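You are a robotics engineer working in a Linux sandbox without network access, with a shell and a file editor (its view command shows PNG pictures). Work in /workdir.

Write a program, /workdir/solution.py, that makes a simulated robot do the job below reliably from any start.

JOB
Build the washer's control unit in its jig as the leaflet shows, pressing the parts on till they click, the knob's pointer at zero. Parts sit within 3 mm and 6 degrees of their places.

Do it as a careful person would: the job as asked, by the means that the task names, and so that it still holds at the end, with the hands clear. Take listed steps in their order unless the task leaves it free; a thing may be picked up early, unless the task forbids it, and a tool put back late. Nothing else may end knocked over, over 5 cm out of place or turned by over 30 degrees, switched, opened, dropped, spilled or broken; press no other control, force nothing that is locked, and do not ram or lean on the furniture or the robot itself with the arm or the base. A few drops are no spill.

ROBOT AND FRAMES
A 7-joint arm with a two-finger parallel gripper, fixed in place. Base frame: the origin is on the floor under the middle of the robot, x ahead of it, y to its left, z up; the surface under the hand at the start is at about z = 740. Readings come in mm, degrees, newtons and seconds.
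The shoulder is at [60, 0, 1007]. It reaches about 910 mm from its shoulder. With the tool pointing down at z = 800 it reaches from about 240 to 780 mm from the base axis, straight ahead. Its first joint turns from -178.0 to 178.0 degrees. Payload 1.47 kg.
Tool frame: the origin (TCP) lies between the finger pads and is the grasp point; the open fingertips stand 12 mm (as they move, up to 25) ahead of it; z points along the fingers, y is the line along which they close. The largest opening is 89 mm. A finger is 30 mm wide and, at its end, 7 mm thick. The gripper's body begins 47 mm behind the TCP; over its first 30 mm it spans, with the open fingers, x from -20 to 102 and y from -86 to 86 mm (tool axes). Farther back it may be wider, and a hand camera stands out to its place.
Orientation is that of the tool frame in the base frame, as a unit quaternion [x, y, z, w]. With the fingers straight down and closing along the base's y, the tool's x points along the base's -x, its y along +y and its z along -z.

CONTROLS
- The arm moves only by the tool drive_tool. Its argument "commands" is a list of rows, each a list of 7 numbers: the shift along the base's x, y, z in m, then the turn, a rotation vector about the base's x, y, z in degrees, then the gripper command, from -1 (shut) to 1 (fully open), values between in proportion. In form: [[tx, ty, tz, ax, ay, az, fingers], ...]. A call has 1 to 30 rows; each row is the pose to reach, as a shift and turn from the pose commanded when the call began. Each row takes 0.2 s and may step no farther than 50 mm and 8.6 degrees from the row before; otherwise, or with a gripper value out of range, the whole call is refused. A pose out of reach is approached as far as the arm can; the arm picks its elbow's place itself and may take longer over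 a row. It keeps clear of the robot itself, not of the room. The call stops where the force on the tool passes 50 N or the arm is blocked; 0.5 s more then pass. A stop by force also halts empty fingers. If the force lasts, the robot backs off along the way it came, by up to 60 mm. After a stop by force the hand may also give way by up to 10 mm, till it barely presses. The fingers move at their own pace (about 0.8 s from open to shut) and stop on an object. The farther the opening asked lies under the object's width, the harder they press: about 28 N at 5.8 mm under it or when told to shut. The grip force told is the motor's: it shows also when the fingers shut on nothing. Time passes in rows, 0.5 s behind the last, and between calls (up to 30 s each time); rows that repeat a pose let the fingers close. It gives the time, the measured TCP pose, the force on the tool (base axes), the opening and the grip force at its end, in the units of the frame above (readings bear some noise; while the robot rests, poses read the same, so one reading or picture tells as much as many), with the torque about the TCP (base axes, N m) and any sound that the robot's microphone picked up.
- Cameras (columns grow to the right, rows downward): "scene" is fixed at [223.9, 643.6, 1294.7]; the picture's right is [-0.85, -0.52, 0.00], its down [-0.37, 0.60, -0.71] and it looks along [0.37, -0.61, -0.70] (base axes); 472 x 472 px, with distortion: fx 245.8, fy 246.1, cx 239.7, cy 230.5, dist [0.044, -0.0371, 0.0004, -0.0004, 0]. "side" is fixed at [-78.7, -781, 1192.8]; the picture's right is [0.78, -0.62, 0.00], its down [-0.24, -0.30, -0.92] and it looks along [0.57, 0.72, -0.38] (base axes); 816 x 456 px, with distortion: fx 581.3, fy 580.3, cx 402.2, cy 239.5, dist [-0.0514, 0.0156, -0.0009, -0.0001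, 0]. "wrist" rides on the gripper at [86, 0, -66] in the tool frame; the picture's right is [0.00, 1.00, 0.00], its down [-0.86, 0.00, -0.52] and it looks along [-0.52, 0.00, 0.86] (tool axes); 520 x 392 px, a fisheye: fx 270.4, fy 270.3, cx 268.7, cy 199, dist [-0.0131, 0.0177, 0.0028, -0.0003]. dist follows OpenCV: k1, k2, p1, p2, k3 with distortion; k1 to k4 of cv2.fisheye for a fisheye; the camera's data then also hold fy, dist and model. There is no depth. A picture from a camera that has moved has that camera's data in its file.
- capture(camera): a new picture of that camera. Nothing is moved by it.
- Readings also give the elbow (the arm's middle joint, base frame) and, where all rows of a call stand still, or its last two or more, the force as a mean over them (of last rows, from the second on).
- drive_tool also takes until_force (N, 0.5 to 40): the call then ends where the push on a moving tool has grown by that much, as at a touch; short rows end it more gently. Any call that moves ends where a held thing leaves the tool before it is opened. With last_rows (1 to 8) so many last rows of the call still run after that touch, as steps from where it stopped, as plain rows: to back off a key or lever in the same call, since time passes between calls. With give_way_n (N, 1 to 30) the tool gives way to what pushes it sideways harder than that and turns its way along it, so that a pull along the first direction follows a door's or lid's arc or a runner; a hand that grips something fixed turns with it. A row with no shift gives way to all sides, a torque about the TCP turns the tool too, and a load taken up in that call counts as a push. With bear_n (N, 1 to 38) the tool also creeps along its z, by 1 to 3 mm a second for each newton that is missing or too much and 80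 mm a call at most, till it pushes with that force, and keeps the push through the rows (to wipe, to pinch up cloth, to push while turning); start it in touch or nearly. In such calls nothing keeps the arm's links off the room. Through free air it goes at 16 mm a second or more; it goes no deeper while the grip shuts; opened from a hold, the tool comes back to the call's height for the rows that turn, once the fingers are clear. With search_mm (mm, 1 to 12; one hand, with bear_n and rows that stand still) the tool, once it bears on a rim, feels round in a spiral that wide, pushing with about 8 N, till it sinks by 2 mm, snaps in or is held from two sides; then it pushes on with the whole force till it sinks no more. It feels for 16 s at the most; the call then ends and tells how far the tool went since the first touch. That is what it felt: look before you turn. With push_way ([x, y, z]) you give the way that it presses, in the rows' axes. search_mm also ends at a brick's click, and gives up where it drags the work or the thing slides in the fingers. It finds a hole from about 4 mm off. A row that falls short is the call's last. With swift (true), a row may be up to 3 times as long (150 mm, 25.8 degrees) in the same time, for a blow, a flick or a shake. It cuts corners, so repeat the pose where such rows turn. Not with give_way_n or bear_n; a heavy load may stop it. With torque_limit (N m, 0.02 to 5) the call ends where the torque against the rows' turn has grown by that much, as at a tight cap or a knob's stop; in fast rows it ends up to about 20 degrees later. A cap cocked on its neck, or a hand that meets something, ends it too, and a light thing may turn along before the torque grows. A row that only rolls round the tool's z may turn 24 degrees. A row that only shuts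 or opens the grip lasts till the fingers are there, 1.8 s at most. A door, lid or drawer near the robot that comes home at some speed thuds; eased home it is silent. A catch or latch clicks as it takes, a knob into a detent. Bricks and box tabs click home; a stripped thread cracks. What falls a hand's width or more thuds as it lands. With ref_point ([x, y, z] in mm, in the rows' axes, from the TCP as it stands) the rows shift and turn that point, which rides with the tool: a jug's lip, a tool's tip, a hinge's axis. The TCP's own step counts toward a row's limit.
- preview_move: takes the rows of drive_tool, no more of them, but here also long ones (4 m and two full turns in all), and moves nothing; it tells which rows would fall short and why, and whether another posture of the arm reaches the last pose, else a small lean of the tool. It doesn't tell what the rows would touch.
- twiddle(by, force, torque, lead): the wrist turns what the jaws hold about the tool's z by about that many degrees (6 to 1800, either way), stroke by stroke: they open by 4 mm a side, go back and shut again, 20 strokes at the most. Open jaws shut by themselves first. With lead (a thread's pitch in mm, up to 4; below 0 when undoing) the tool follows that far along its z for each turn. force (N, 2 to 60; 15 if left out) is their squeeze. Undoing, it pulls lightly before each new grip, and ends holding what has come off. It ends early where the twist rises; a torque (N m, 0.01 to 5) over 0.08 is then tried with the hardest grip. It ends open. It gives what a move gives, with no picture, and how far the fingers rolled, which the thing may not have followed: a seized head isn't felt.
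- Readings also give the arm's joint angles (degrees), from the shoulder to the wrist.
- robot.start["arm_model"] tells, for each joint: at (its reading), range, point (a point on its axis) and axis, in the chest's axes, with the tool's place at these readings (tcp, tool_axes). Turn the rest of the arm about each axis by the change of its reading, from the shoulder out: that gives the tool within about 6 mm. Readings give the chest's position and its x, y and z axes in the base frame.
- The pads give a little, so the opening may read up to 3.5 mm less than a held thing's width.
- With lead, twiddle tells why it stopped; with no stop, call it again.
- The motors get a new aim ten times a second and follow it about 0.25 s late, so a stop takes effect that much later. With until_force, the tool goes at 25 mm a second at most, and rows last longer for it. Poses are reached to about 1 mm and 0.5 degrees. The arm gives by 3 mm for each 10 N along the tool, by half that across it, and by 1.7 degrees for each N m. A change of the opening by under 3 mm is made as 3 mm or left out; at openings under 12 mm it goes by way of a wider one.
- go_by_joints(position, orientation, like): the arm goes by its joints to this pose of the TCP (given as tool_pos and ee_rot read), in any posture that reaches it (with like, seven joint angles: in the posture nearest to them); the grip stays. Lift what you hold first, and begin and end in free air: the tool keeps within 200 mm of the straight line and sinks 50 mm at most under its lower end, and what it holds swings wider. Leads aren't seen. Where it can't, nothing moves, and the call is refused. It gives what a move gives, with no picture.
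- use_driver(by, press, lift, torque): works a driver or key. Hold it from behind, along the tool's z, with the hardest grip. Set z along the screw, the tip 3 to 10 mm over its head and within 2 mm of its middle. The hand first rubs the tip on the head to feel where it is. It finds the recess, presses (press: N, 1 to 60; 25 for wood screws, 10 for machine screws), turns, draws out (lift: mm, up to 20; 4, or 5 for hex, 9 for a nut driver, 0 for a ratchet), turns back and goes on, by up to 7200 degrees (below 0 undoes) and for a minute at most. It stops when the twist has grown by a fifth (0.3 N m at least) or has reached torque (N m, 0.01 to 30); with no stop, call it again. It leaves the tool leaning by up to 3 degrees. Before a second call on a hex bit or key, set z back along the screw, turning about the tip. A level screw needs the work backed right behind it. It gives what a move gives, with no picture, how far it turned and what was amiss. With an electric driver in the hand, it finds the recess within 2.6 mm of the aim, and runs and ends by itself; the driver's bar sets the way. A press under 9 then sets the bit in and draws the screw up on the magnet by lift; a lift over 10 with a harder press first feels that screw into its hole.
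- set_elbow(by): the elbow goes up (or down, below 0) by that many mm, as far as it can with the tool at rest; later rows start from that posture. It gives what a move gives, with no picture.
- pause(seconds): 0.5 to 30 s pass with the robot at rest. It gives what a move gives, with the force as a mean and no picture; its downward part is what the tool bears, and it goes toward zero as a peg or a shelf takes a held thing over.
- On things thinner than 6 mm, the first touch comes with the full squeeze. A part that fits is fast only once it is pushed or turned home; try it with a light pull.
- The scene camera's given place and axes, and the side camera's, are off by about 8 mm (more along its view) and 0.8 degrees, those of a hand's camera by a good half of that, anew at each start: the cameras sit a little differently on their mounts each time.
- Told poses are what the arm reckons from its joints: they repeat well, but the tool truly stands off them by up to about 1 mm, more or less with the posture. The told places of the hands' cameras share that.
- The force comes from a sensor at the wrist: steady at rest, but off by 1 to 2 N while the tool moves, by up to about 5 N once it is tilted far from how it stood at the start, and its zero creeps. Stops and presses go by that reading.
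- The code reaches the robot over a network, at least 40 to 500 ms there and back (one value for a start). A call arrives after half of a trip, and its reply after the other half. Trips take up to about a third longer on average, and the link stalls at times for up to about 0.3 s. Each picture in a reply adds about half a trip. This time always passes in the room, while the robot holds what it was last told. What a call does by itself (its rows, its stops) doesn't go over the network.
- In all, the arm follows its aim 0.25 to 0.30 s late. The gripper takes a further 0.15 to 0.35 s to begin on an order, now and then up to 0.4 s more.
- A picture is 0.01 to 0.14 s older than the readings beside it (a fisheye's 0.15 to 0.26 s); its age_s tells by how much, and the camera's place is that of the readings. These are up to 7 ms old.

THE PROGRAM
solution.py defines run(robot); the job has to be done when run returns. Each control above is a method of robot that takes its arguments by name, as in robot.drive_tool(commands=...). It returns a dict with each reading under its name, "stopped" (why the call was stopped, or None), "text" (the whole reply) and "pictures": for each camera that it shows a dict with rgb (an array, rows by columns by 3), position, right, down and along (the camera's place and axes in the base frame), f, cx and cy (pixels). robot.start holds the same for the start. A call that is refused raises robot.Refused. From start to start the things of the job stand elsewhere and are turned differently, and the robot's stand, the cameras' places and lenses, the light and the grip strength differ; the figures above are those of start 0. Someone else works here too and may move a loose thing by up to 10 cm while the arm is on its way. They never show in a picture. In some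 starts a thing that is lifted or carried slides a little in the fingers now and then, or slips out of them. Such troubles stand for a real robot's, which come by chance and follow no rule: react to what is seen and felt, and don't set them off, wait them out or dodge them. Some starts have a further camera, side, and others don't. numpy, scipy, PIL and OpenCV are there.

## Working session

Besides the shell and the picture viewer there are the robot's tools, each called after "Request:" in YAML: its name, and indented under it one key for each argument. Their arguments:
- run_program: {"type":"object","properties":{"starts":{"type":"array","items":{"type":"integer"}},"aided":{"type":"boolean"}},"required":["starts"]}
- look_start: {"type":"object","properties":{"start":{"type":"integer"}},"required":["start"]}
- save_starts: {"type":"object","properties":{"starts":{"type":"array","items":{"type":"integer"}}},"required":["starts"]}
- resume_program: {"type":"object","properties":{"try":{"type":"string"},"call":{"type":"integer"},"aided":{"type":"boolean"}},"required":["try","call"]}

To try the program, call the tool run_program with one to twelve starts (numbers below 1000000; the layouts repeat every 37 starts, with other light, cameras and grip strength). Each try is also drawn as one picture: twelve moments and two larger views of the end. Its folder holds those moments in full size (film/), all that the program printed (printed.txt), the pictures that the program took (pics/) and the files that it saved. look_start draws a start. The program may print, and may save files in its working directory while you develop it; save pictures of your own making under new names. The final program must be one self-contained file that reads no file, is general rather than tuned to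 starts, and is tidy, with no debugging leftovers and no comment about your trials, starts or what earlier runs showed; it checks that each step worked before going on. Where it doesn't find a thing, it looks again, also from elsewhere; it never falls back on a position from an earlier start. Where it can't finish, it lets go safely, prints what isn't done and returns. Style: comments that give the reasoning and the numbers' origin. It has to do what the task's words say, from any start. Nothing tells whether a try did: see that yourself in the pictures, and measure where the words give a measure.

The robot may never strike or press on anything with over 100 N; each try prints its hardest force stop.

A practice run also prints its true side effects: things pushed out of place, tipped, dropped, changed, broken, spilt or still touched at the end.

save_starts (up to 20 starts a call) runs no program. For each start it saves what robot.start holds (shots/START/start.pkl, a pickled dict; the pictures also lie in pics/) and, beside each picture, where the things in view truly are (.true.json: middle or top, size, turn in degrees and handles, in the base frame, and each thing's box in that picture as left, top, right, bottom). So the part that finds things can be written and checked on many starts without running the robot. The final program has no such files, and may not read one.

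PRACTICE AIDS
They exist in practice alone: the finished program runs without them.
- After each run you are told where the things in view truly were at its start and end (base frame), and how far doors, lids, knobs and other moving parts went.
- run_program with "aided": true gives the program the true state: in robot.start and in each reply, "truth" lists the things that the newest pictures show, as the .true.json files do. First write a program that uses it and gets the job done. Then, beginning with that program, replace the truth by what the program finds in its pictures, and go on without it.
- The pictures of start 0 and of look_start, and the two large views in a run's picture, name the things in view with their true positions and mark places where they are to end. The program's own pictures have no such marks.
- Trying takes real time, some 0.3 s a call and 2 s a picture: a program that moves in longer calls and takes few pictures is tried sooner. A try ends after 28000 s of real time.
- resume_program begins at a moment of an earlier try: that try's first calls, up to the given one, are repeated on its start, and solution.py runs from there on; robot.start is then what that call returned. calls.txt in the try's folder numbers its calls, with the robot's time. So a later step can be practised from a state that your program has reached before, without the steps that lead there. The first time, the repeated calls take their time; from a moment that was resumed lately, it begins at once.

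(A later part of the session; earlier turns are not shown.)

```bash
cd /workdir && cat src/e_fit.py src/f_parts.py
```

```text
# ---------------------------------------------------------------- fitting shapes to pictures

class Edges:
    """A shape's edges as predicted in one view, and where the picture really has them."""

    STEP = 0.5      # pixels between the samples across an edge
    FAINT = 3.0     # tone steps per pixel that grain and soft shadows reach

    def __init__(self, view, shape, frame, reach, covers=()):
        points, tangents, number, brighter = shape.edges(apply(inverse(frame), view.eye))
        world = apply(frame, points)
        seen = view.shows(world, 0.5)
        for cover, where in covers:
            to_cover = inverse(where)
            seen &= ~cover.hides(apply(to_cover, view.eye), apply(to_cover, world), 0.5)
        pixels = view.project(world)
        along = (view.project(world + 0.1 * tangents @ frame[:3, :3].T) - pixels) * 10
        stretch = np.linalg.norm(along, axis=1)
        # An edge that points at the camera shrinks to nothing and tells nothing.
        scale = view.focal[0] / np.linalg.norm(world - view.eye, axis=1)
        seen &= stretch > 0.25 * scale
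        self.view, self.points, self.number, self.brighter = view, points[seen], number[seen], brighter[seen]
        self.normals = along[seen, ::-1] / stretch[seen, None] * (1, -1)
        self.pixels, self.reach = pixels[seen], reach
        self.foreshortening = np.minimum(1, stretch[seen] / scale[seen])
        if len(self.points):
            self.contrast = self.contrast_across()
            self.offset, self.strength = self.nearest_edge()
            self.weight = self.foreshortening / (1 + (1.5 * self.FAINT / self.strength) ** 2)

    def contrast_across(self):
        """For each sample, the picture's slope at each step from -reach to +reach."""
        across = np.arange(-self.reach - self.STEP, self.reach + 1.5 * self.STEP, self.STEP)
        profile = self.view.sample(self.pixels[:, None] + across[None, :, None] * self.normals[:, None])
        slope = profile[:, 2:] - profile[:, :-2]
        # Averaging with the neighbours on the same edge lifts faint edges out of the grain.
        total, count = slope.copy(), np.ones(len(slope))
        for k in (1, 2):
            near = np.linalg.norm(self.pixels[k:] - self.pixels[:-k], axis=1) < 12
            same = (self.number[k:] == self.number[:-k]) & near
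            total[k:] += slope[:-k] * same[:, None, None]
            total[:-k] += slope[k:] * same[:, None, None]
            count[k:] += same
            count[:-k] += same
        slope = total / count[:, None, None]
        # Shadows change the brightness alone, so a change of colour counts double.
        grey = slope.mean(2, keepdims=True)
        size = np.sqrt(grey[..., 0] ** 2 + 4 * ((slope - grey) ** 2).mean(2))
        return size * (grey[..., 0] * self.brighter[:, None] >= 0)

    def nearest_edge(self):
        """The offset and strength of the peak of contrast that is both near and clear."""
        size = self.contrast
        inner, across = size[:, 1:-1], np.arange(1, size.shape[1] - 1) * self.STEP - self.reach
        peak = (inner >= size[:, :-2]) & (inner >= size[:, 2:])
        merit = peak * inner / (inner + 2 * self.FAINT) * np.exp(-0.5 * (across / (0.8 * self.reach)) ** 2)
        best, row = merit.argmax(1), np.arange(len(size))
        left, middle, right = size[row, best], size[row, best + 1], size[row, best + 2]
        fraction = np.clip(0.5 * (left - right) / np.minimum(left - 2 * middle + right, -1e-6), -0.5, 0.5)
        return across[best] + fraction * self.STEP, middle * (merit.max(1) > 0) + 1e-6

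    def travel(self, frame, camera=None):
        """How many pixels each sample moves across its edge if the shape is at this frame."""
        return ((self.view.project(apply(frame, self.points), camera) - self.pixels) * self.normals).sum(1)

    def misses(self, frame, camera=None):
        return self.travel(frame, camera) - self.offset

    def support(self, frame):
        """For each sample, how well (0 to 1) the picture bears the edge out."""
        return np.exp(-0.5 * (self.misses(frame) / 0.9) ** 2) / (1 + (self.FAINT / self.strength) ** 2)


def slopes_of(function, state):
    base = function(state)
    return base, np.stack([(function(state + probe) - base) / 0.01 for probe in np.eye(len(state)) * 0.01], 1)


def robust_step(misses, weight, state, spread, softness):
    """Gauss-Newton on edge misses: outliers fade out, and the spread holds the state near zero."""
    base, slopes = slopes_of(misses, state)
    step = np.zeros(len(state))
    for _ in range(4):
        trust = weight / (1 + ((base + slopes @ step) / softness) ** 2) ** 2
        normal = slopes.T @ (slopes * trust[:, None]) + np.diag(1 / spread ** 2)
        step = -np.linalg.solve(normal, slopes.T @ (trust * base) + state / spread ** 2)
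    return state + step


def fit(view, shape, frame, play, axes=np.eye(3), covers=()):
    """Moves a shape till its edges match the picture. Returns its frame and the support (0 to 1).

    play tells how far it may shift along and turn about the given axes, which pass
    through its origin; up to three of the six may be other than zero.
    """
    free, pivot = np.flatnonzero(play), pose(frame[:3, 3], axes)
    play = np.array(play, float)[free]

    def moved(state):
        step = np.zeros(6)
        step[free] = state
        return nudged(pivot, step) @ inverse(pivot) @ frame

    # Parallel edges a few pixels apart make false matches, so a grid of
    # poses, about a pixel apart, is tried first.
    edges = Edges(view, shape, frame, 24, covers)
    if len(edges.points) < 12:
        return frame, 0.0
    some = slice(None, None, len(edges.points) // 400 + 1)
    slopes = slopes_of(lambda state: edges.travel(moved(state)), 0 * play)[1][some]
    counts = np.clip(np.percentile(np.abs(slopes), 90, axis=0) * play, 1, 12).astype(int)
    grid = np.array(list(product(*(np.linspace(-p, p, 2 * n + 1) for p, n in zip(play, counts)))))
    column = np.clip(np.rint((slopes @ grid.T + edges.reach) / edges.STEP), 0, edges.contrast.shape[1] - 1)
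    merit = edges.contrast[some] / (edges.contrast[some] + 2 * edges.FAINT)
    merit = np.average(np.take_along_axis(merit, column.astype(int), 1), 0, edges.foreshortening[some])
    # The slight pull to the middle settles the directions that no edge tells about.
    state = grid[(merit - 0.01 * np.abs(grid / play).sum(1)).argmax()]

    for reach in (3, 2, 2):
        edges = Edges(view, shape, moved(state), reach, covers)
        if len(edges.points) < 12:
            return frame, 0.0
        state = robust_step(lambda s: edges.misses(moved(s)), edges.weight, state, play, reach / 2.5)
    # A long part's sides fit however far it is shifted along them, so each
    # direction is judged by the edges that tell about it, and the worst counts.
    telling = slopes_of(lambda s: edges.travel(moved(s)), state)[1] ** 2 * edges.foreshortening[:, None] + 1e-9
    return moved(state), float((edges.support(moved(state)) @ telling / telling.sum(0)).min())


def fit_mount(views, shape, frame):
    """The camera's mounting error, and the flat pose of a shape, from views of it from several sides.

    Returns both and the support.
    """
    frames = []
    for view in views:
        rough = fit(view, shape, frame, (16, 16, 0, 0, 0, 3))[0]
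        frames.append(fit(view, shape, rough, (4, 4, 12, 0, 0, 0))[0])
    state = np.zeros(9)
    spread = np.array([6, 6, 6, 0.6, 0.6, 0.6, 10, 10, 2])    # the task's figures, and the survey's error
    mount = lambda s: nudged(np.eye(4), s[:6])
    placed = lambda s: nudged(frame, (s[6], s[7], 0, 0, 0, s[8]))
    for reach, softness in ((3, 30), (4, 2), (3, 1.2), (2, 0.8), (2, 0.8)):
        edges = [Edges(view, shape, where, reach) for view, where in zip(views, frames)]
        edges = [e for e in edges if len(e.points)]
        state = robust_step(lambda s: np.concatenate([e.misses(placed(s), e.view.told @ mount(s)) for e in edges]),
                            np.concatenate([e.weight for e in edges]), state, spread, softness)
        frames = [placed(state)] * len(views)
        for view in views:
            view.remount(mount(state))
    return mount(state), placed(state), float(np.concatenate([e.support(placed(state)) for e in edges]).mean())


# ---------------------------------------------------------------- the kit
# The sizes were measured on the parts, in pictures from several sides. Each
# frame has its origin under the middle of the thing and the axes of the built
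# unit: x to the right as seen from the jig's label, y to the rear, z up.

def jig_shape():
    shape = Shape(2).box(0, 0, 299.4, 114, 0, 8).rectangle(0, -49.7, 100, 12, 8)
    shape.box(136.3, 0, 11.8, 84.2, 8, 20)
    for i, j in CORNERS:
        shape.circle(141 * i, 48.2 * j, 8, 9).box(121.3 * i, 35.9 * j, 18, 12.4, 8, 20)
    for side in (-1, 1):
        shape.box(-136.3, 25.05 * side, 11.8, 34.1, 8, 20)      # the notch for the tab lies between
        shape.line((112.2 * side, -29, 11), (112.2 * side, 29, 11))
    return shape


def housing_shape():
    shape = Shape(2).box(0, 0, 259.4, 59.4, 0, 10.5, hollow=True).box(-139.2, 0, 19, 12, 1.5, 9.3)
    # The top of the lip catches more light than what lies on either side of it.
    shape.rectangle(0, 0, 251.4, 51.5, 16.4, 1).rectangle(0, 0, 247.4, 47.6, 16.4, -1)
    for side in (-1, 1):
        shape.solid(0, 24.8 * side, 251.4, 2, 0, 16.4).solid(124.7 * side, 0, 2, 51.5, 0, 16.4)
        for x in (37, 43, 109, 115):        # the edges of the ribs that bear the board
            shape.line((x * side, -23, 6), (x * side, 23, 6))
    return shape


def board_shape():
    shape = Shape(1.5).solid(0, 0, 229, 46, 0, 2).box(-41.5, 0, 23, 22, 2, 20)
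    shape.outline([(-122.75, -23), (122.75, -23), (122.75, 23), (-114.75, 23), (-122.75, 15)], 2)
    shape.drum(-109, 0, 7.5, 2, 6).box(-74, 0, 12, 12, 2, 6).box(0, 0, 32, 10, 2, 6).drum(38, 0, 7.5, 2, 6)
    for x in (62, 86, 110):
        shape.box(x, 0, 8, 12, 2, 6)
    return shape


def fascia_shape():
    shape = Shape(1.5).box(0, 0, 259, 59, 0, 19.7).circle(-74, 0, 10.5, 19.7, -1)
    shape.circle(-74, 0, 32, 24, -1).circle(-74, 0, 35, 24, 1).rectangle(0, 0, 39.2, 17, 24, -1)
    for x in (-114, 46, 68, 90, 112):       # the rings printed round the buttons, 1 mm wide
        shape.circle(x, 0, 16.1, 19.7, 1).circle(x, 0, 18.1, 19.7, -1)
    return shape


def display_shape():
    shape = Shape().box(0, 0, 43.6, 21.7, 0, 17)
    for x in (-13.9, -5, 5, 13.9):
        shape.rectangle(x, 0, 6.2, 12.4, 17)
    return shape


def cap_shape():
    return Shape(0.7).drum(0, 0, 13.9, 0.4, 12, bevel=1)


@dataclass(eq=False)
class Kind:
    """A kind of part."""
    name: str
    shape: Shape
    size: tuple         # length, width and height
    tint: tuple         # blueness, greenness and brightness against the mat
    period: float       # the turn after which it looks and fits the same; 0: any turn
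    tips: float         # how high over its foot the fingertips stay, to clear what surrounds its seat
    round: bool = False
    body: tuple = None  # what the fingers take, if not the whole: middle x, length, width, height
    mark: tuple = None  # a point and its tint, which tell one end from the other

    def __post_init__(self):
        self.body = self.body or (0, *self.size)

    @property
    def long(self):
        return self.size[0] > 200


HOUSING = Kind('housing', housing_shape(), (259.4, 59.4, 16.4), (-0.38, 0, 0.25), 360, 2,
               body=(0, 259.4, 59.4, 10.5), mark=((-141, 0, 9), (-0.37, 0, -0.5)))
BOARD = Kind('circuit board', board_shape(), (245.5, 46, 20), (-0.3, 0.5, -0.2), 360, 6,
             body=(-41.5, 23, 22, 20), mark=((-41.5, 7, 20), (-1.6, 0.4, 0.1)))    # its transformer
FASCIA = Kind('fascia', fascia_shape(), (259, 59, 27), (-0.42, 0, 0.7), 360, 4,
              body=(0, 259, 59, 19.7), mark=((-74, 0, 19), (-0.35, 0, -0.8)))
CAPACITOR = Kind('capacitor', Shape(0.7).drum(0, 0, 15.7, 0, 17.4, bevel=1.7),
                 (16, 16, 17.5), (-0.28, -0.3, 0), 0, 8.5, round=True)
SELECTOR = Kind('selector switch', Shape(0.7).box(0, 0, 22, 22, 0, 14).drum(0, 0, 5.8, 14, 36),
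                (22, 22, 36), (-0.55, 0.03, 0.5), 90, 4, body=(0, 22, 22, 14))
DISPLAY = Kind('display module', display_shape(), (43.6, 21.7, 17), (-0.42, 0, -0.55), 180, 6)
BUZZER = Kind('buzzer', Shape(0.7).drum(0, 0, 12.7, 0, 14.7, bevel=0.5).circle(0, 0, 2.7, 14.7, 1),
              (12.6, 12.6, 14.7), (-0.37, 0, -0.75), 0, 5, round=True)
RELAY = Kind('relay', Shape(0.7).box(0, 0, 15, 19, 0, 16.8), (15, 19, 16.8), (-1.65, 0.03, -0.05), 180, 8)
RING = Kind('dial ring', Shape().drum(0, 0, 43.5, 0, 8.8).circle(0, 0, 35.4, 8.8),
            (43.5, 43.5, 8.8), (-0.4, 0, 0.2), 0, 1.8, round=True)
BEZEL = Kind('display bezel', Shape().box(0, 0, 49.8, 27.7, 0, 8.9).rectangle(0, 0, 38.2, 16.3, 8.9),
             (49.8, 27.7, 8.9), (-0.36, 0, -0.7), 180, 1.8)
KNOB = Kind('programme knob', Shape().drum(0, 0, 27.2, 0.3, 24, bevel=1.4).rectangle(0, 7.1, 2.3, 10.1, 24.2, -1),
            (27.2, 27.2, 24), (-0.42, 0, 0.7), 360, 11, round=True, mark=((0, 8, 24), (-1.0, -0.25, 0.2)))
RED_CAP = Kind('red cap', cap_shape(), (14.1, 14.1, 12), (-1.35, -0.45, -0.25), 0, 2.5, round=True)
GREY_CAP = Kind('grey cap', cap_shape(), (14.1, 14.1, 12), (-0.37, 0, 0.12), 0, 2.5, round=True)
GREEN_CAP = Kind('green cap', cap_shape(), (14.1, 14.1, 12), (-0.1, 0.6, -0.25), 0, 2.5, round=True)
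JIG = Kind('jig', jig_shape(), (299.4, 114, 20), (-0.45, 0, 0.3), 360, 0,
           mark=((42, -49.7, 8), (-1.6, 0.4, 0.2)))

# The leaflet stands on the bench like an easel: 420 mm wide, 315 mm up its
# face, leaning back by 32 degrees. Its frame is at the middle of its foot.
LEAFLET_LEAN = spin(x=-32)
LEAFLET = Shape(3).line((-210, 0, 1), (210, 0, 1))
LEAFLET.line((-210, 0, 1), apply(LEAFLET_LEAN, (-210, 0, 120))).line((210, 0, 1), apply(LEAFLET_LEAN, (210, 0, 120)))

# The leaflet's steps: each part, what it goes onto, and its seat there (x and height).
STEPS = (
    (HOUSING, JIG, 0, 11), (BOARD, HOUSING, 0, 6),
    (CAPACITOR, BOARD, -109, 2), (SELECTOR, BOARD, -74, 2),
    (DISPLAY, BOARD, 0, 2), (BUZZER, BOARD, 38, 2),
    (RELAY, BOARD, 62, 2), (RELAY, BOARD, 86, 2), (RELAY, BOARD, 110, 2),
    (FASCIA, HOUSING, 0, 11.3),
    (RING, FASCIA, -74, 20), (BEZEL, FASCIA, 0, 20), (KNOB, FASCIA, -74, 20.7),
    (RED_CAP, FASCIA, -114, 20), (GREY_CAP, FASCIA, 46, 20), (GREY_CAP, FASCIA, 68, 20),
    (GREY_CAP, FASCIA, 90, 20), (GREEN_CAP, FASCIA, 112, 20))
SMALL_KINDS = tuple(dict.fromkeys(step[0] for step in STEPS if not step[0].long))
```

```bash
cd /workdir && cat src/g_bench.py src/h_kin.py
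```

```text
# ---------------------------------------------------------------- what lies on the bench

def foreign(tints):
    """Which tints, taken against the mat, are not the mat's.

    Grey differs from the blue by 0.37; shadows darken the mat by up to 0.5.
    """
    return (np.hypot(tints[..., 0], 1.5 * tints[..., 1]) > 0.17) | (np.abs(tints[..., 2]) > 0.6)


def misfit(tints, tint):
    """How unlike a tint others are; about 1 for the same paint. Strong colours vary more."""
    spread = 0.07 + 0.2 * np.abs(np.hypot(tint[0] + 0.4, tint[1]))
    return np.linalg.norm((tints - tint) / (spread, spread, 0.3), axis=-1)


@dataclass(eq=False)
class Thing:
    kind: Kind
    frame: np.ndarray
    belief: float = 1.0
    distance: float = 0.0       # from the camera, when it was fitted
    shape: Shape = None         # its own, with all that has been fitted onto it

    def __post_init__(self):
        self.shape = self.shape or self.kind.shape

    @property
    def middle(self):
        return apply(self.frame, (0, 0, self.kind.body[3] / 2))

    @property
    def upright(self):
        return self.frame[2, 2] > 0.9


class Plan:
    """The bench from above, pieced together from the nearest picture of each cell."""

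    CELL = 4.0

    def __init__(self, views, middle, half, z):
        steps = np.arange(-half, half, self.CELL)
        self.cells = np.stack(np.broadcast_arrays(middle[0] + steps, middle[1] + steps[:, None], z), -1)
        self.tints = np.zeros(self.cells.shape, np.float32)
        nearest = np.full(self.cells.shape[:2], 700.0)
        for view in views:
            distance = np.linalg.norm(self.cells - view.eye, axis=-1)
            better = distance < nearest
            better[better] = view.shows(self.cells[better], 4)
            self.tints[better] = view.sample(view.project(self.cells), view.tints)[better]
            nearest[better] = distance[better]
        self.known = nearest < 700
        self.mat = np.float32(self.known * np.where(foreign(self.tints), -1, 1))

    def alike(self, tint):
        return np.float32(np.maximum(np.exp(-0.25 * misfit(self.tints, tint) ** 2), 0.3) * (self.mat < 0) - (self.mat > 0))

    def match(self, patches, period):
        """The flat frame at which the patches (map, x, y, length, width) have the best mean, and that mean."""
        steps = np.arange(-72, 73) * self.CELL
        offsets = np.stack(np.meshgrid(steps, steps), -1)
        best = (-1.0, None)
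        for yaw in range(0, period, 3):
            local = offsets @ turn((0, 0, yaw))[:2, :2]
            kernels = {}
            for values, x, y, length, width in patches:
                inside = np.all(np.abs(local - (x, y)) <= (length / 2, width / 2), axis=-1)
                kernels.setdefault(id(values), [values, 0])[1] += inside / inside.sum() / len(patches)
            score = sum(cv2.filter2D(values, -1, kernel, borderType=cv2.BORDER_CONSTANT)
                        for values, kernel in kernels.values())
            if score.max() > best[0]:
                best = (float(score.max()), flat(*self.cells.reshape(-1, 3)[score.argmax()], yaw))
        return best[1], best[0]

    def outline(self):
        """The mat's outline: the hull of its largest piece."""
        _, labels, stats, _ = cv2.connectedComponentsWithStats(
            cv2.erode(np.uint8(self.mat > 0), np.ones((3, 3))))
        return cv2.convexHull(np.float32(self.cells[labels == 1 + stats[1:, 4].argmax()][:, :2]))


class Bench:
    """What is known of the bench: its height, the jig, the leaflet and the loose parts."""

    def __init__(self, level):
        self.level = level
        self.mat = self.edge = self.jig = self.leaflet = None
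        self.things = []

    def learn_mat(self, views):
        """The mat is the bluest large area; green and purple things are left out first."""
        tints = np.vstack([view.tints[:240:4, ::4].reshape(-1, 3) for view in views])
        tints = tints[np.abs(tints[:, 1]) < 0.1]
        self.mat = np.median(tints[tints[:, 0] > np.percentile(tints[:, 0], 80)], 0)
        for _ in range(3):
            self.mat = np.median(tints[np.linalg.norm((tints - self.mat)[:, :2], axis=1) < 0.12], 0)

    def balance(self, view):
        """Takes a picture's tints against the mat in it: the exposure changes from one to the next."""
        same = np.linalg.norm((view.tints - self.mat)[..., :2], axis=-1) < 0.12
        view.tints = view.tints - np.float32(np.median(view.tints[same], 0) if same.sum() > 2000 else self.mat)
        return view

    def on_mat(self, point, margin=0.0):
        return cv2.pointPolygonTest(self.edge, (float(point[0]), float(point[1])), True) >= margin

    def find_long(self, kind, plan, views):
        """A long thing: a strip of its paint with mat all round, borne out by its edges."""
        length, width, _ = kind.size
        inner = (plan.alike(kind.tint), 0, 0, length - 8, width - 8)
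        patches = [inner] * 4
        for side in (-1, 1):
            patches += [(plan.mat, 0, side * (width / 2 + 14), length, 12),
                        (plan.mat, side * (length / 2 + 20), 0, 24, width)]
        frame, score = plan.match(patches, 180)
        frame[2, 3] = self.level
        ends = [Thing(kind, *self.refit(kind.shape, frame @ spin(z=turned), views, (14, 10, 0, 0, 0, 4))) for turned in (0, 180)]
        thing = max(ends, key=lambda end: end.belief * self.marked(kind, end.frame, views, 6))
        return thing if score > 0.6 and thing.belief > 0.2 else None

    @staticmethod
    def marked(kind, frame, views, play):
        """From 1 if the nearest picture shows a thing's mark within the play of its place, down to 0.4 if not."""
        point, tint = kind.mark
        around = apply(frame, point + lattice(*[np.linspace(-play, play, 9)] * 2, (0,)))
        views = [view for view in views if view.shows(around).all()]
        if not views:
            return 0.7
        view = min(views, key=lambda view: np.linalg.norm(view.eye - around[0]))
        unlike = np.percentile(misfit(view.sample(view.project(around)[None], view.tints)[0], tint), 5)
        return 0.4 + 0.6 * np.exp(-0.1 * unlike ** 2)

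    def find_leaflet(self, plan, views):
        """The leaflet's foot: 420 mm of paper with mat in front of it and at both ends."""
        paper = -plan.mat
        frame, score = plan.match([(paper, -105, 16, 210, 24), (paper, 105, 16, 210, 24), (plan.mat, 0, -16, 420, 24),
                                   (plan.mat, -238, 6, 32, 24), (plan.mat, 238, 6, 32, 24)], 360)
        frame[2, 3] = self.level
        return self.refit(LEAFLET, frame, views, (16, 10, 0, 0, 0, 4))[0] if score > 0.7 else None

    @staticmethod
    def refit(shape, frame, views, play):
        """Fits a shape in the picture that shows the most of it, from nearest."""
        points = apply(frame, np.vstack(shape.points)[::9])
        view = max(views, key=lambda view: view.shows(points).mean() - np.linalg.norm(view.eye - frame[:3, 3]) / 1000)
        return fit(view, shape, frame, play, frame[:3, :3])

    def update(self, view):
        """Brings the small parts up to date with a picture."""
        unlike_mat = cv2.dilate(np.uint8(foreign(view.tints)), np.ones((5, 5)))
        for thing in list(self.things):
            points = apply(thing.frame, np.vstack(thing.kind.shape.points)[::3])
            if view.shows(points, 4).all() and view.sample(view.project(points)[None], unlike_mat).mean() < 0.5:
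                self.things.remove(thing)
        for middle, mask in self.spots(view):
            distance = np.linalg.norm(middle - view.eye)
            known = [thing for thing in self.things if np.linalg.norm((thing.middle - middle)[:2]) < 16]
            # A part is fitted anew only if it has moved or is now seen from much nearer.
            if any(np.linalg.norm((thing.middle - middle)[:2]) < 6 and thing.distance < 1.2 * distance for thing in known):
                continue
            thing = self.recognise(view, mask)
            if thing and thing.belief > 0.3:
                thing.distance = distance
                self.things = [other for other in self.things if other not in known] + [thing]

    def spots(self, view):
        """The patches of a picture that are as large as a small part and have mat all round."""
        _, labels, stats, _ = cv2.connectedComponentsWithStats(np.uint8(foreign(view.tints)))
        for label in np.flatnonzero((stats[:, 4] > 25) & (stats[:, 4] < 15000)):
            mask = labels == label
            points = view.on_level(np.argwhere(mask)[:, ::-1], self.level + 8)
            middle = points.mean(0)
            if (5 < np.linalg.norm(points - middle, axis=1).max() < 55 and self.on_mat(middle, -10)
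                    and np.linalg.norm(middle - view.eye) < 520 and view.shows(points[::3], 4).all()):
                yield middle, mask

    def recognise(self, view, mask):
        """The kind and pose that explain a spot best, by its paint, its outline and its edges."""
        depth = cv2.distanceTransform(np.uint8(mask), cv2.DIST_L2, 3)
        tint = view.tints[depth >= min(2.5, 0.6 * depth.max())].mean(0)
        filled = cv2.fillConvexPoly(np.zeros(mask.shape, np.uint8), cv2.convexHull(cv2.findNonZero(np.uint8(mask))), 1)
        centre = np.argwhere(mask)[:, ::-1].mean(0)
        span = np.sqrt(filled.sum()) / view.focal[0] * np.linalg.norm(view.on_level(centre, self.level) - view.eye)
        found = []
        for kind in SMALL_KINDS:
            unlike = misfit(tint, kind.tint)
            if unlike > 3.5 or not 0.55 < span / np.sqrt(kind.size[0] * kind.size[1]) < 1.8:
                continue
            for rest, period in rests(kind):
                height = apply(rest, (0, 0, kind.body[3] / 2))[2]
                for yaw in np.arange(0, period or 1, 30):
                    frame = flat(*view.on_level(centre, self.level + height)[:2], self.level, yaw) @ rest
                    frame, support = fit(view, kind.shape, frame, (4, 4, 0, 0, 0, 16 if period else 0))
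                    belief = support * self.overlap(view, kind, frame, filled) * np.exp(-0.04 * unlike ** 2)
                    if kind.mark:
                        belief *= self.marked(kind, frame, [view], 1)
                    found.append(Thing(kind, frame, belief))
        return max(found, key=lambda thing: thing.belief, default=None)

    @staticmethod
    def overlap(view, kind, frame, filled):
        """The share that the hull of a shape's picture and a filled spot have in common."""
        hull = cv2.convexHull(np.int32(16 * view.project(apply(frame, np.vstack(kind.shape.points)))))
        own = cv2.fillConvexPoly(np.zeros_like(filled), hull, 1, shift=4)
        return (own & filled).sum() / (own | filled).sum()


def rests(kind):
    """The ways in which a part can lie: its frame over a spot of the bench, and the period of its yaw."""
    ways = [(np.eye(4), kind.period)]
    if kind is SELECTOR:
        ways.append((shift(-kind.body[3] / 2, 0, kind.body[1] / 2) @ spin(y=90), 360))
    return ways

# ---------------------------------------------------------------- the arm

class Kinematics:
    """The arm's joints, from the model in robot.start."""

    # With the elbow bent less than 42 degrees the arm is within 10 mm of full
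    # stretch and no longer follows a straight line well.
    LEAST_BEND = 42.0

    def __init__(self, start):
        model, chest = start['arm_model'], np.array(start['chest position'])
        self.at = np.array(model['at'])
        self.low, self.high = np.array(model['range']).T + [[3], [-3]]
        self.low[3] = self.LEAST_BEND
        self.points = np.array(model['point']) + chest
        self.axes = np.array(model['axis']) / np.linalg.norm(model['axis'], axis=1, keepdims=True)
        self.tool = pose(np.array(model['tcp']) + chest, np.array(model['tool_axes']).T)
        self.shoulder = self.points[0]

    def forward(self, joints):
        """The tool's pose, and each joint's place and axis."""
        rotation, offset, points, axes = np.eye(3), np.zeros(3), [], []
        for point, axis, angle in zip(self.points, self.axes, joints - self.at):
            points.append(rotation @ point + offset)
            axes.append(rotation @ axis)
            own = turn(axis * angle)
            offset = offset + rotation @ (point - own @ point)
            rotation = rotation @ own
        return pose(offset, rotation) @ self.tool, np.array(points), np.array(axes)

    def bearing(self, point):
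        return heading(point - self.shoulder)

    def radius(self, point):
        return float(np.linalg.norm((point - self.shoulder)[:2]))

    def at_polar(self, radius, bearing, z):
        return np.array([*(self.shoulder + radius * direction(bearing))[:2], z])

    def solve(self, tool):
        """The elbow-up posture that reaches a pose, or None. The third joint stays at zero."""
        bearing = self.bearing(tool[:3, 3])
        roll = wrap(bearing - heading(tool[:3, 1]) - 90)
        joints, moving = np.array([bearing, 25, 0, 110, 0, 45, roll], float), [0, 1, 3, 4, 5, 6]
        for _ in range(25):
            reached, points, axes = self.forward(joints)
            # 200 mm of lever put turns and shifts on one scale.
            error = np.r_[tool[:3, 3] - reached[:3, 3], 200 * np.radians(turn_of(tool[:3, :3] @ reached[:3, :3].T))]
            if np.linalg.norm(error) < 0.3:
                joints[[0, 4, 6]] = wrap(joints[[0, 4, 6]])
                return joints if np.all((joints >= self.low) & (joints <= self.high)) else None
            slopes = np.vstack([np.cross(axes, reached[:3, 3] - points).T, 200 * axes.T])[:, moving]
            step = np.degrees(np.linalg.solve(slopes.T @ slopes + 30 * np.eye(6), slopes.T @ error))
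            joints[moving] += step * min(1, 30 / np.abs(step).max())
        return None


def hand(position, yaw, lean=0.0):
    """A tool pose, fingers down, with the camera on the side that yaw names.

    A lean above zero swings the fingertips toward that side and raises the camera.
    """
    return flat(*position, yaw) @ spin(y=-lean) @ spin(x=180)


class Dropped(Exception):
    """The part has left the fingers."""


class Arm:
    """The robot's controls in terms of poses."""

    def __init__(self, robot):
        self.robot, self.reply = robot, robot.start
        self.kinematics = Kinematics(robot.start)
        self.aim = self.tool
        self.fingers = 1.0
        self.mount = np.eye(4)
        self.clicks = 0
        self.load = None    # the opening at which a part is held

    @property
    def tool(self):
        return pose(self.reply['tool_pos'], Rotation.from_quat(self.reply['ee_rot']).as_matrix())

    @property
    def opening(self):
        return self.reply['grip_width']

    @property
    def joints(self):
        return np.array(self.reply['joint angles'])

    def note(self, reply):
        self.reply = reply
        self.clicks += any(line.startswith('heard') and ('snap' in line or 'click' in line)
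                           for line in reply['text'].splitlines())
        if reply['stopped']:
            self.aim = self.tool
        if self.load and self.opening < self.load - 4:
            self.load = None
            raise Dropped
        return not reply['stopped']

    def drive(self, poses, **options):
        """One row for each pose. Tells whether the call ran to its end."""
        rows = [[*((p - self.aim)[:3, 3] / 1000), *turn_of(p[:3, :3] @ self.aim[:3, :3].T), self.fingers]
                for p in poses]
        reply = self.robot.drive_tool(commands=[[float(x) for x in row] for row in rows], **options)
        self.aim = poses[-1]
        return self.note(reply)

    def line(self, target, step=25.0, **options):
        """A straight move. The last row is repeated, so that the arm is at rest for a picture."""
        start = self.aim
        offset, swing = (target - start)[:3, 3], turn_of(target[:3, :3] @ start[:3, :3].T)
        count = int(max(np.linalg.norm(offset) / step, np.linalg.norm(swing) / 7)) + 1
        poses = [pose(start[:3, 3] + offset * k / count, turn(swing * k / count) @ start[:3, :3])
                 for k in range(1, count + 1)] + [target]
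        return all(self.drive(poses[k:k + 30], **options) for k in range(0, len(poses), 30))

    def stay(self, rows, **options):
        return self.drive([self.aim] * rows, **options)

    def open_to(self, opening):
        """Sets the opening that the following rows ask for; the command is linear in it."""
        self.fingers = float(np.clip(opening / 44.4 - 1, -1, 1))

    def sink(self, target, start, force):
        """Down onto a pose from start mm over it, till a touch. Tells whether there was one.

        Friction leaves the joints up to 1 mm short, alike for all of a move in one
        direction. So the miss is read on the way down and taken off the aim.
        """
        above = shift(z=start) @ target
        self.line(above, 5)
        offset, swing = (above - self.tool)[:3, 3] * (1, 1, 0), above[:3, :3] @ self.tool[:3, :3].T
        aim = pose(target[:3, 3] + offset, swing @ target[:3, :3])
        return not self.drive([shift(z=z) @ aim for z in np.arange(start - 3, -5, -3)], until_force=force)

    def by_joints(self, joints):
        target = self.kinematics.forward(joints)[0]
        try:
            reply = self.robot.go_by_joints(
                position=target[:3, 3].tolist(), like=joints.tolist(),
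                orientation=Rotation.from_matrix(target[:3, :3]).as_quat().tolist())
        except self.robot.Refused:
            return self.line(target, 40)
        self.aim = target
        return self.note(reply)

    def look(self):
        reply = self.robot.capture(camera='wrist')
        return View(reply['pictures']['wrist'], self.tool, self.opening, self.mount)
```

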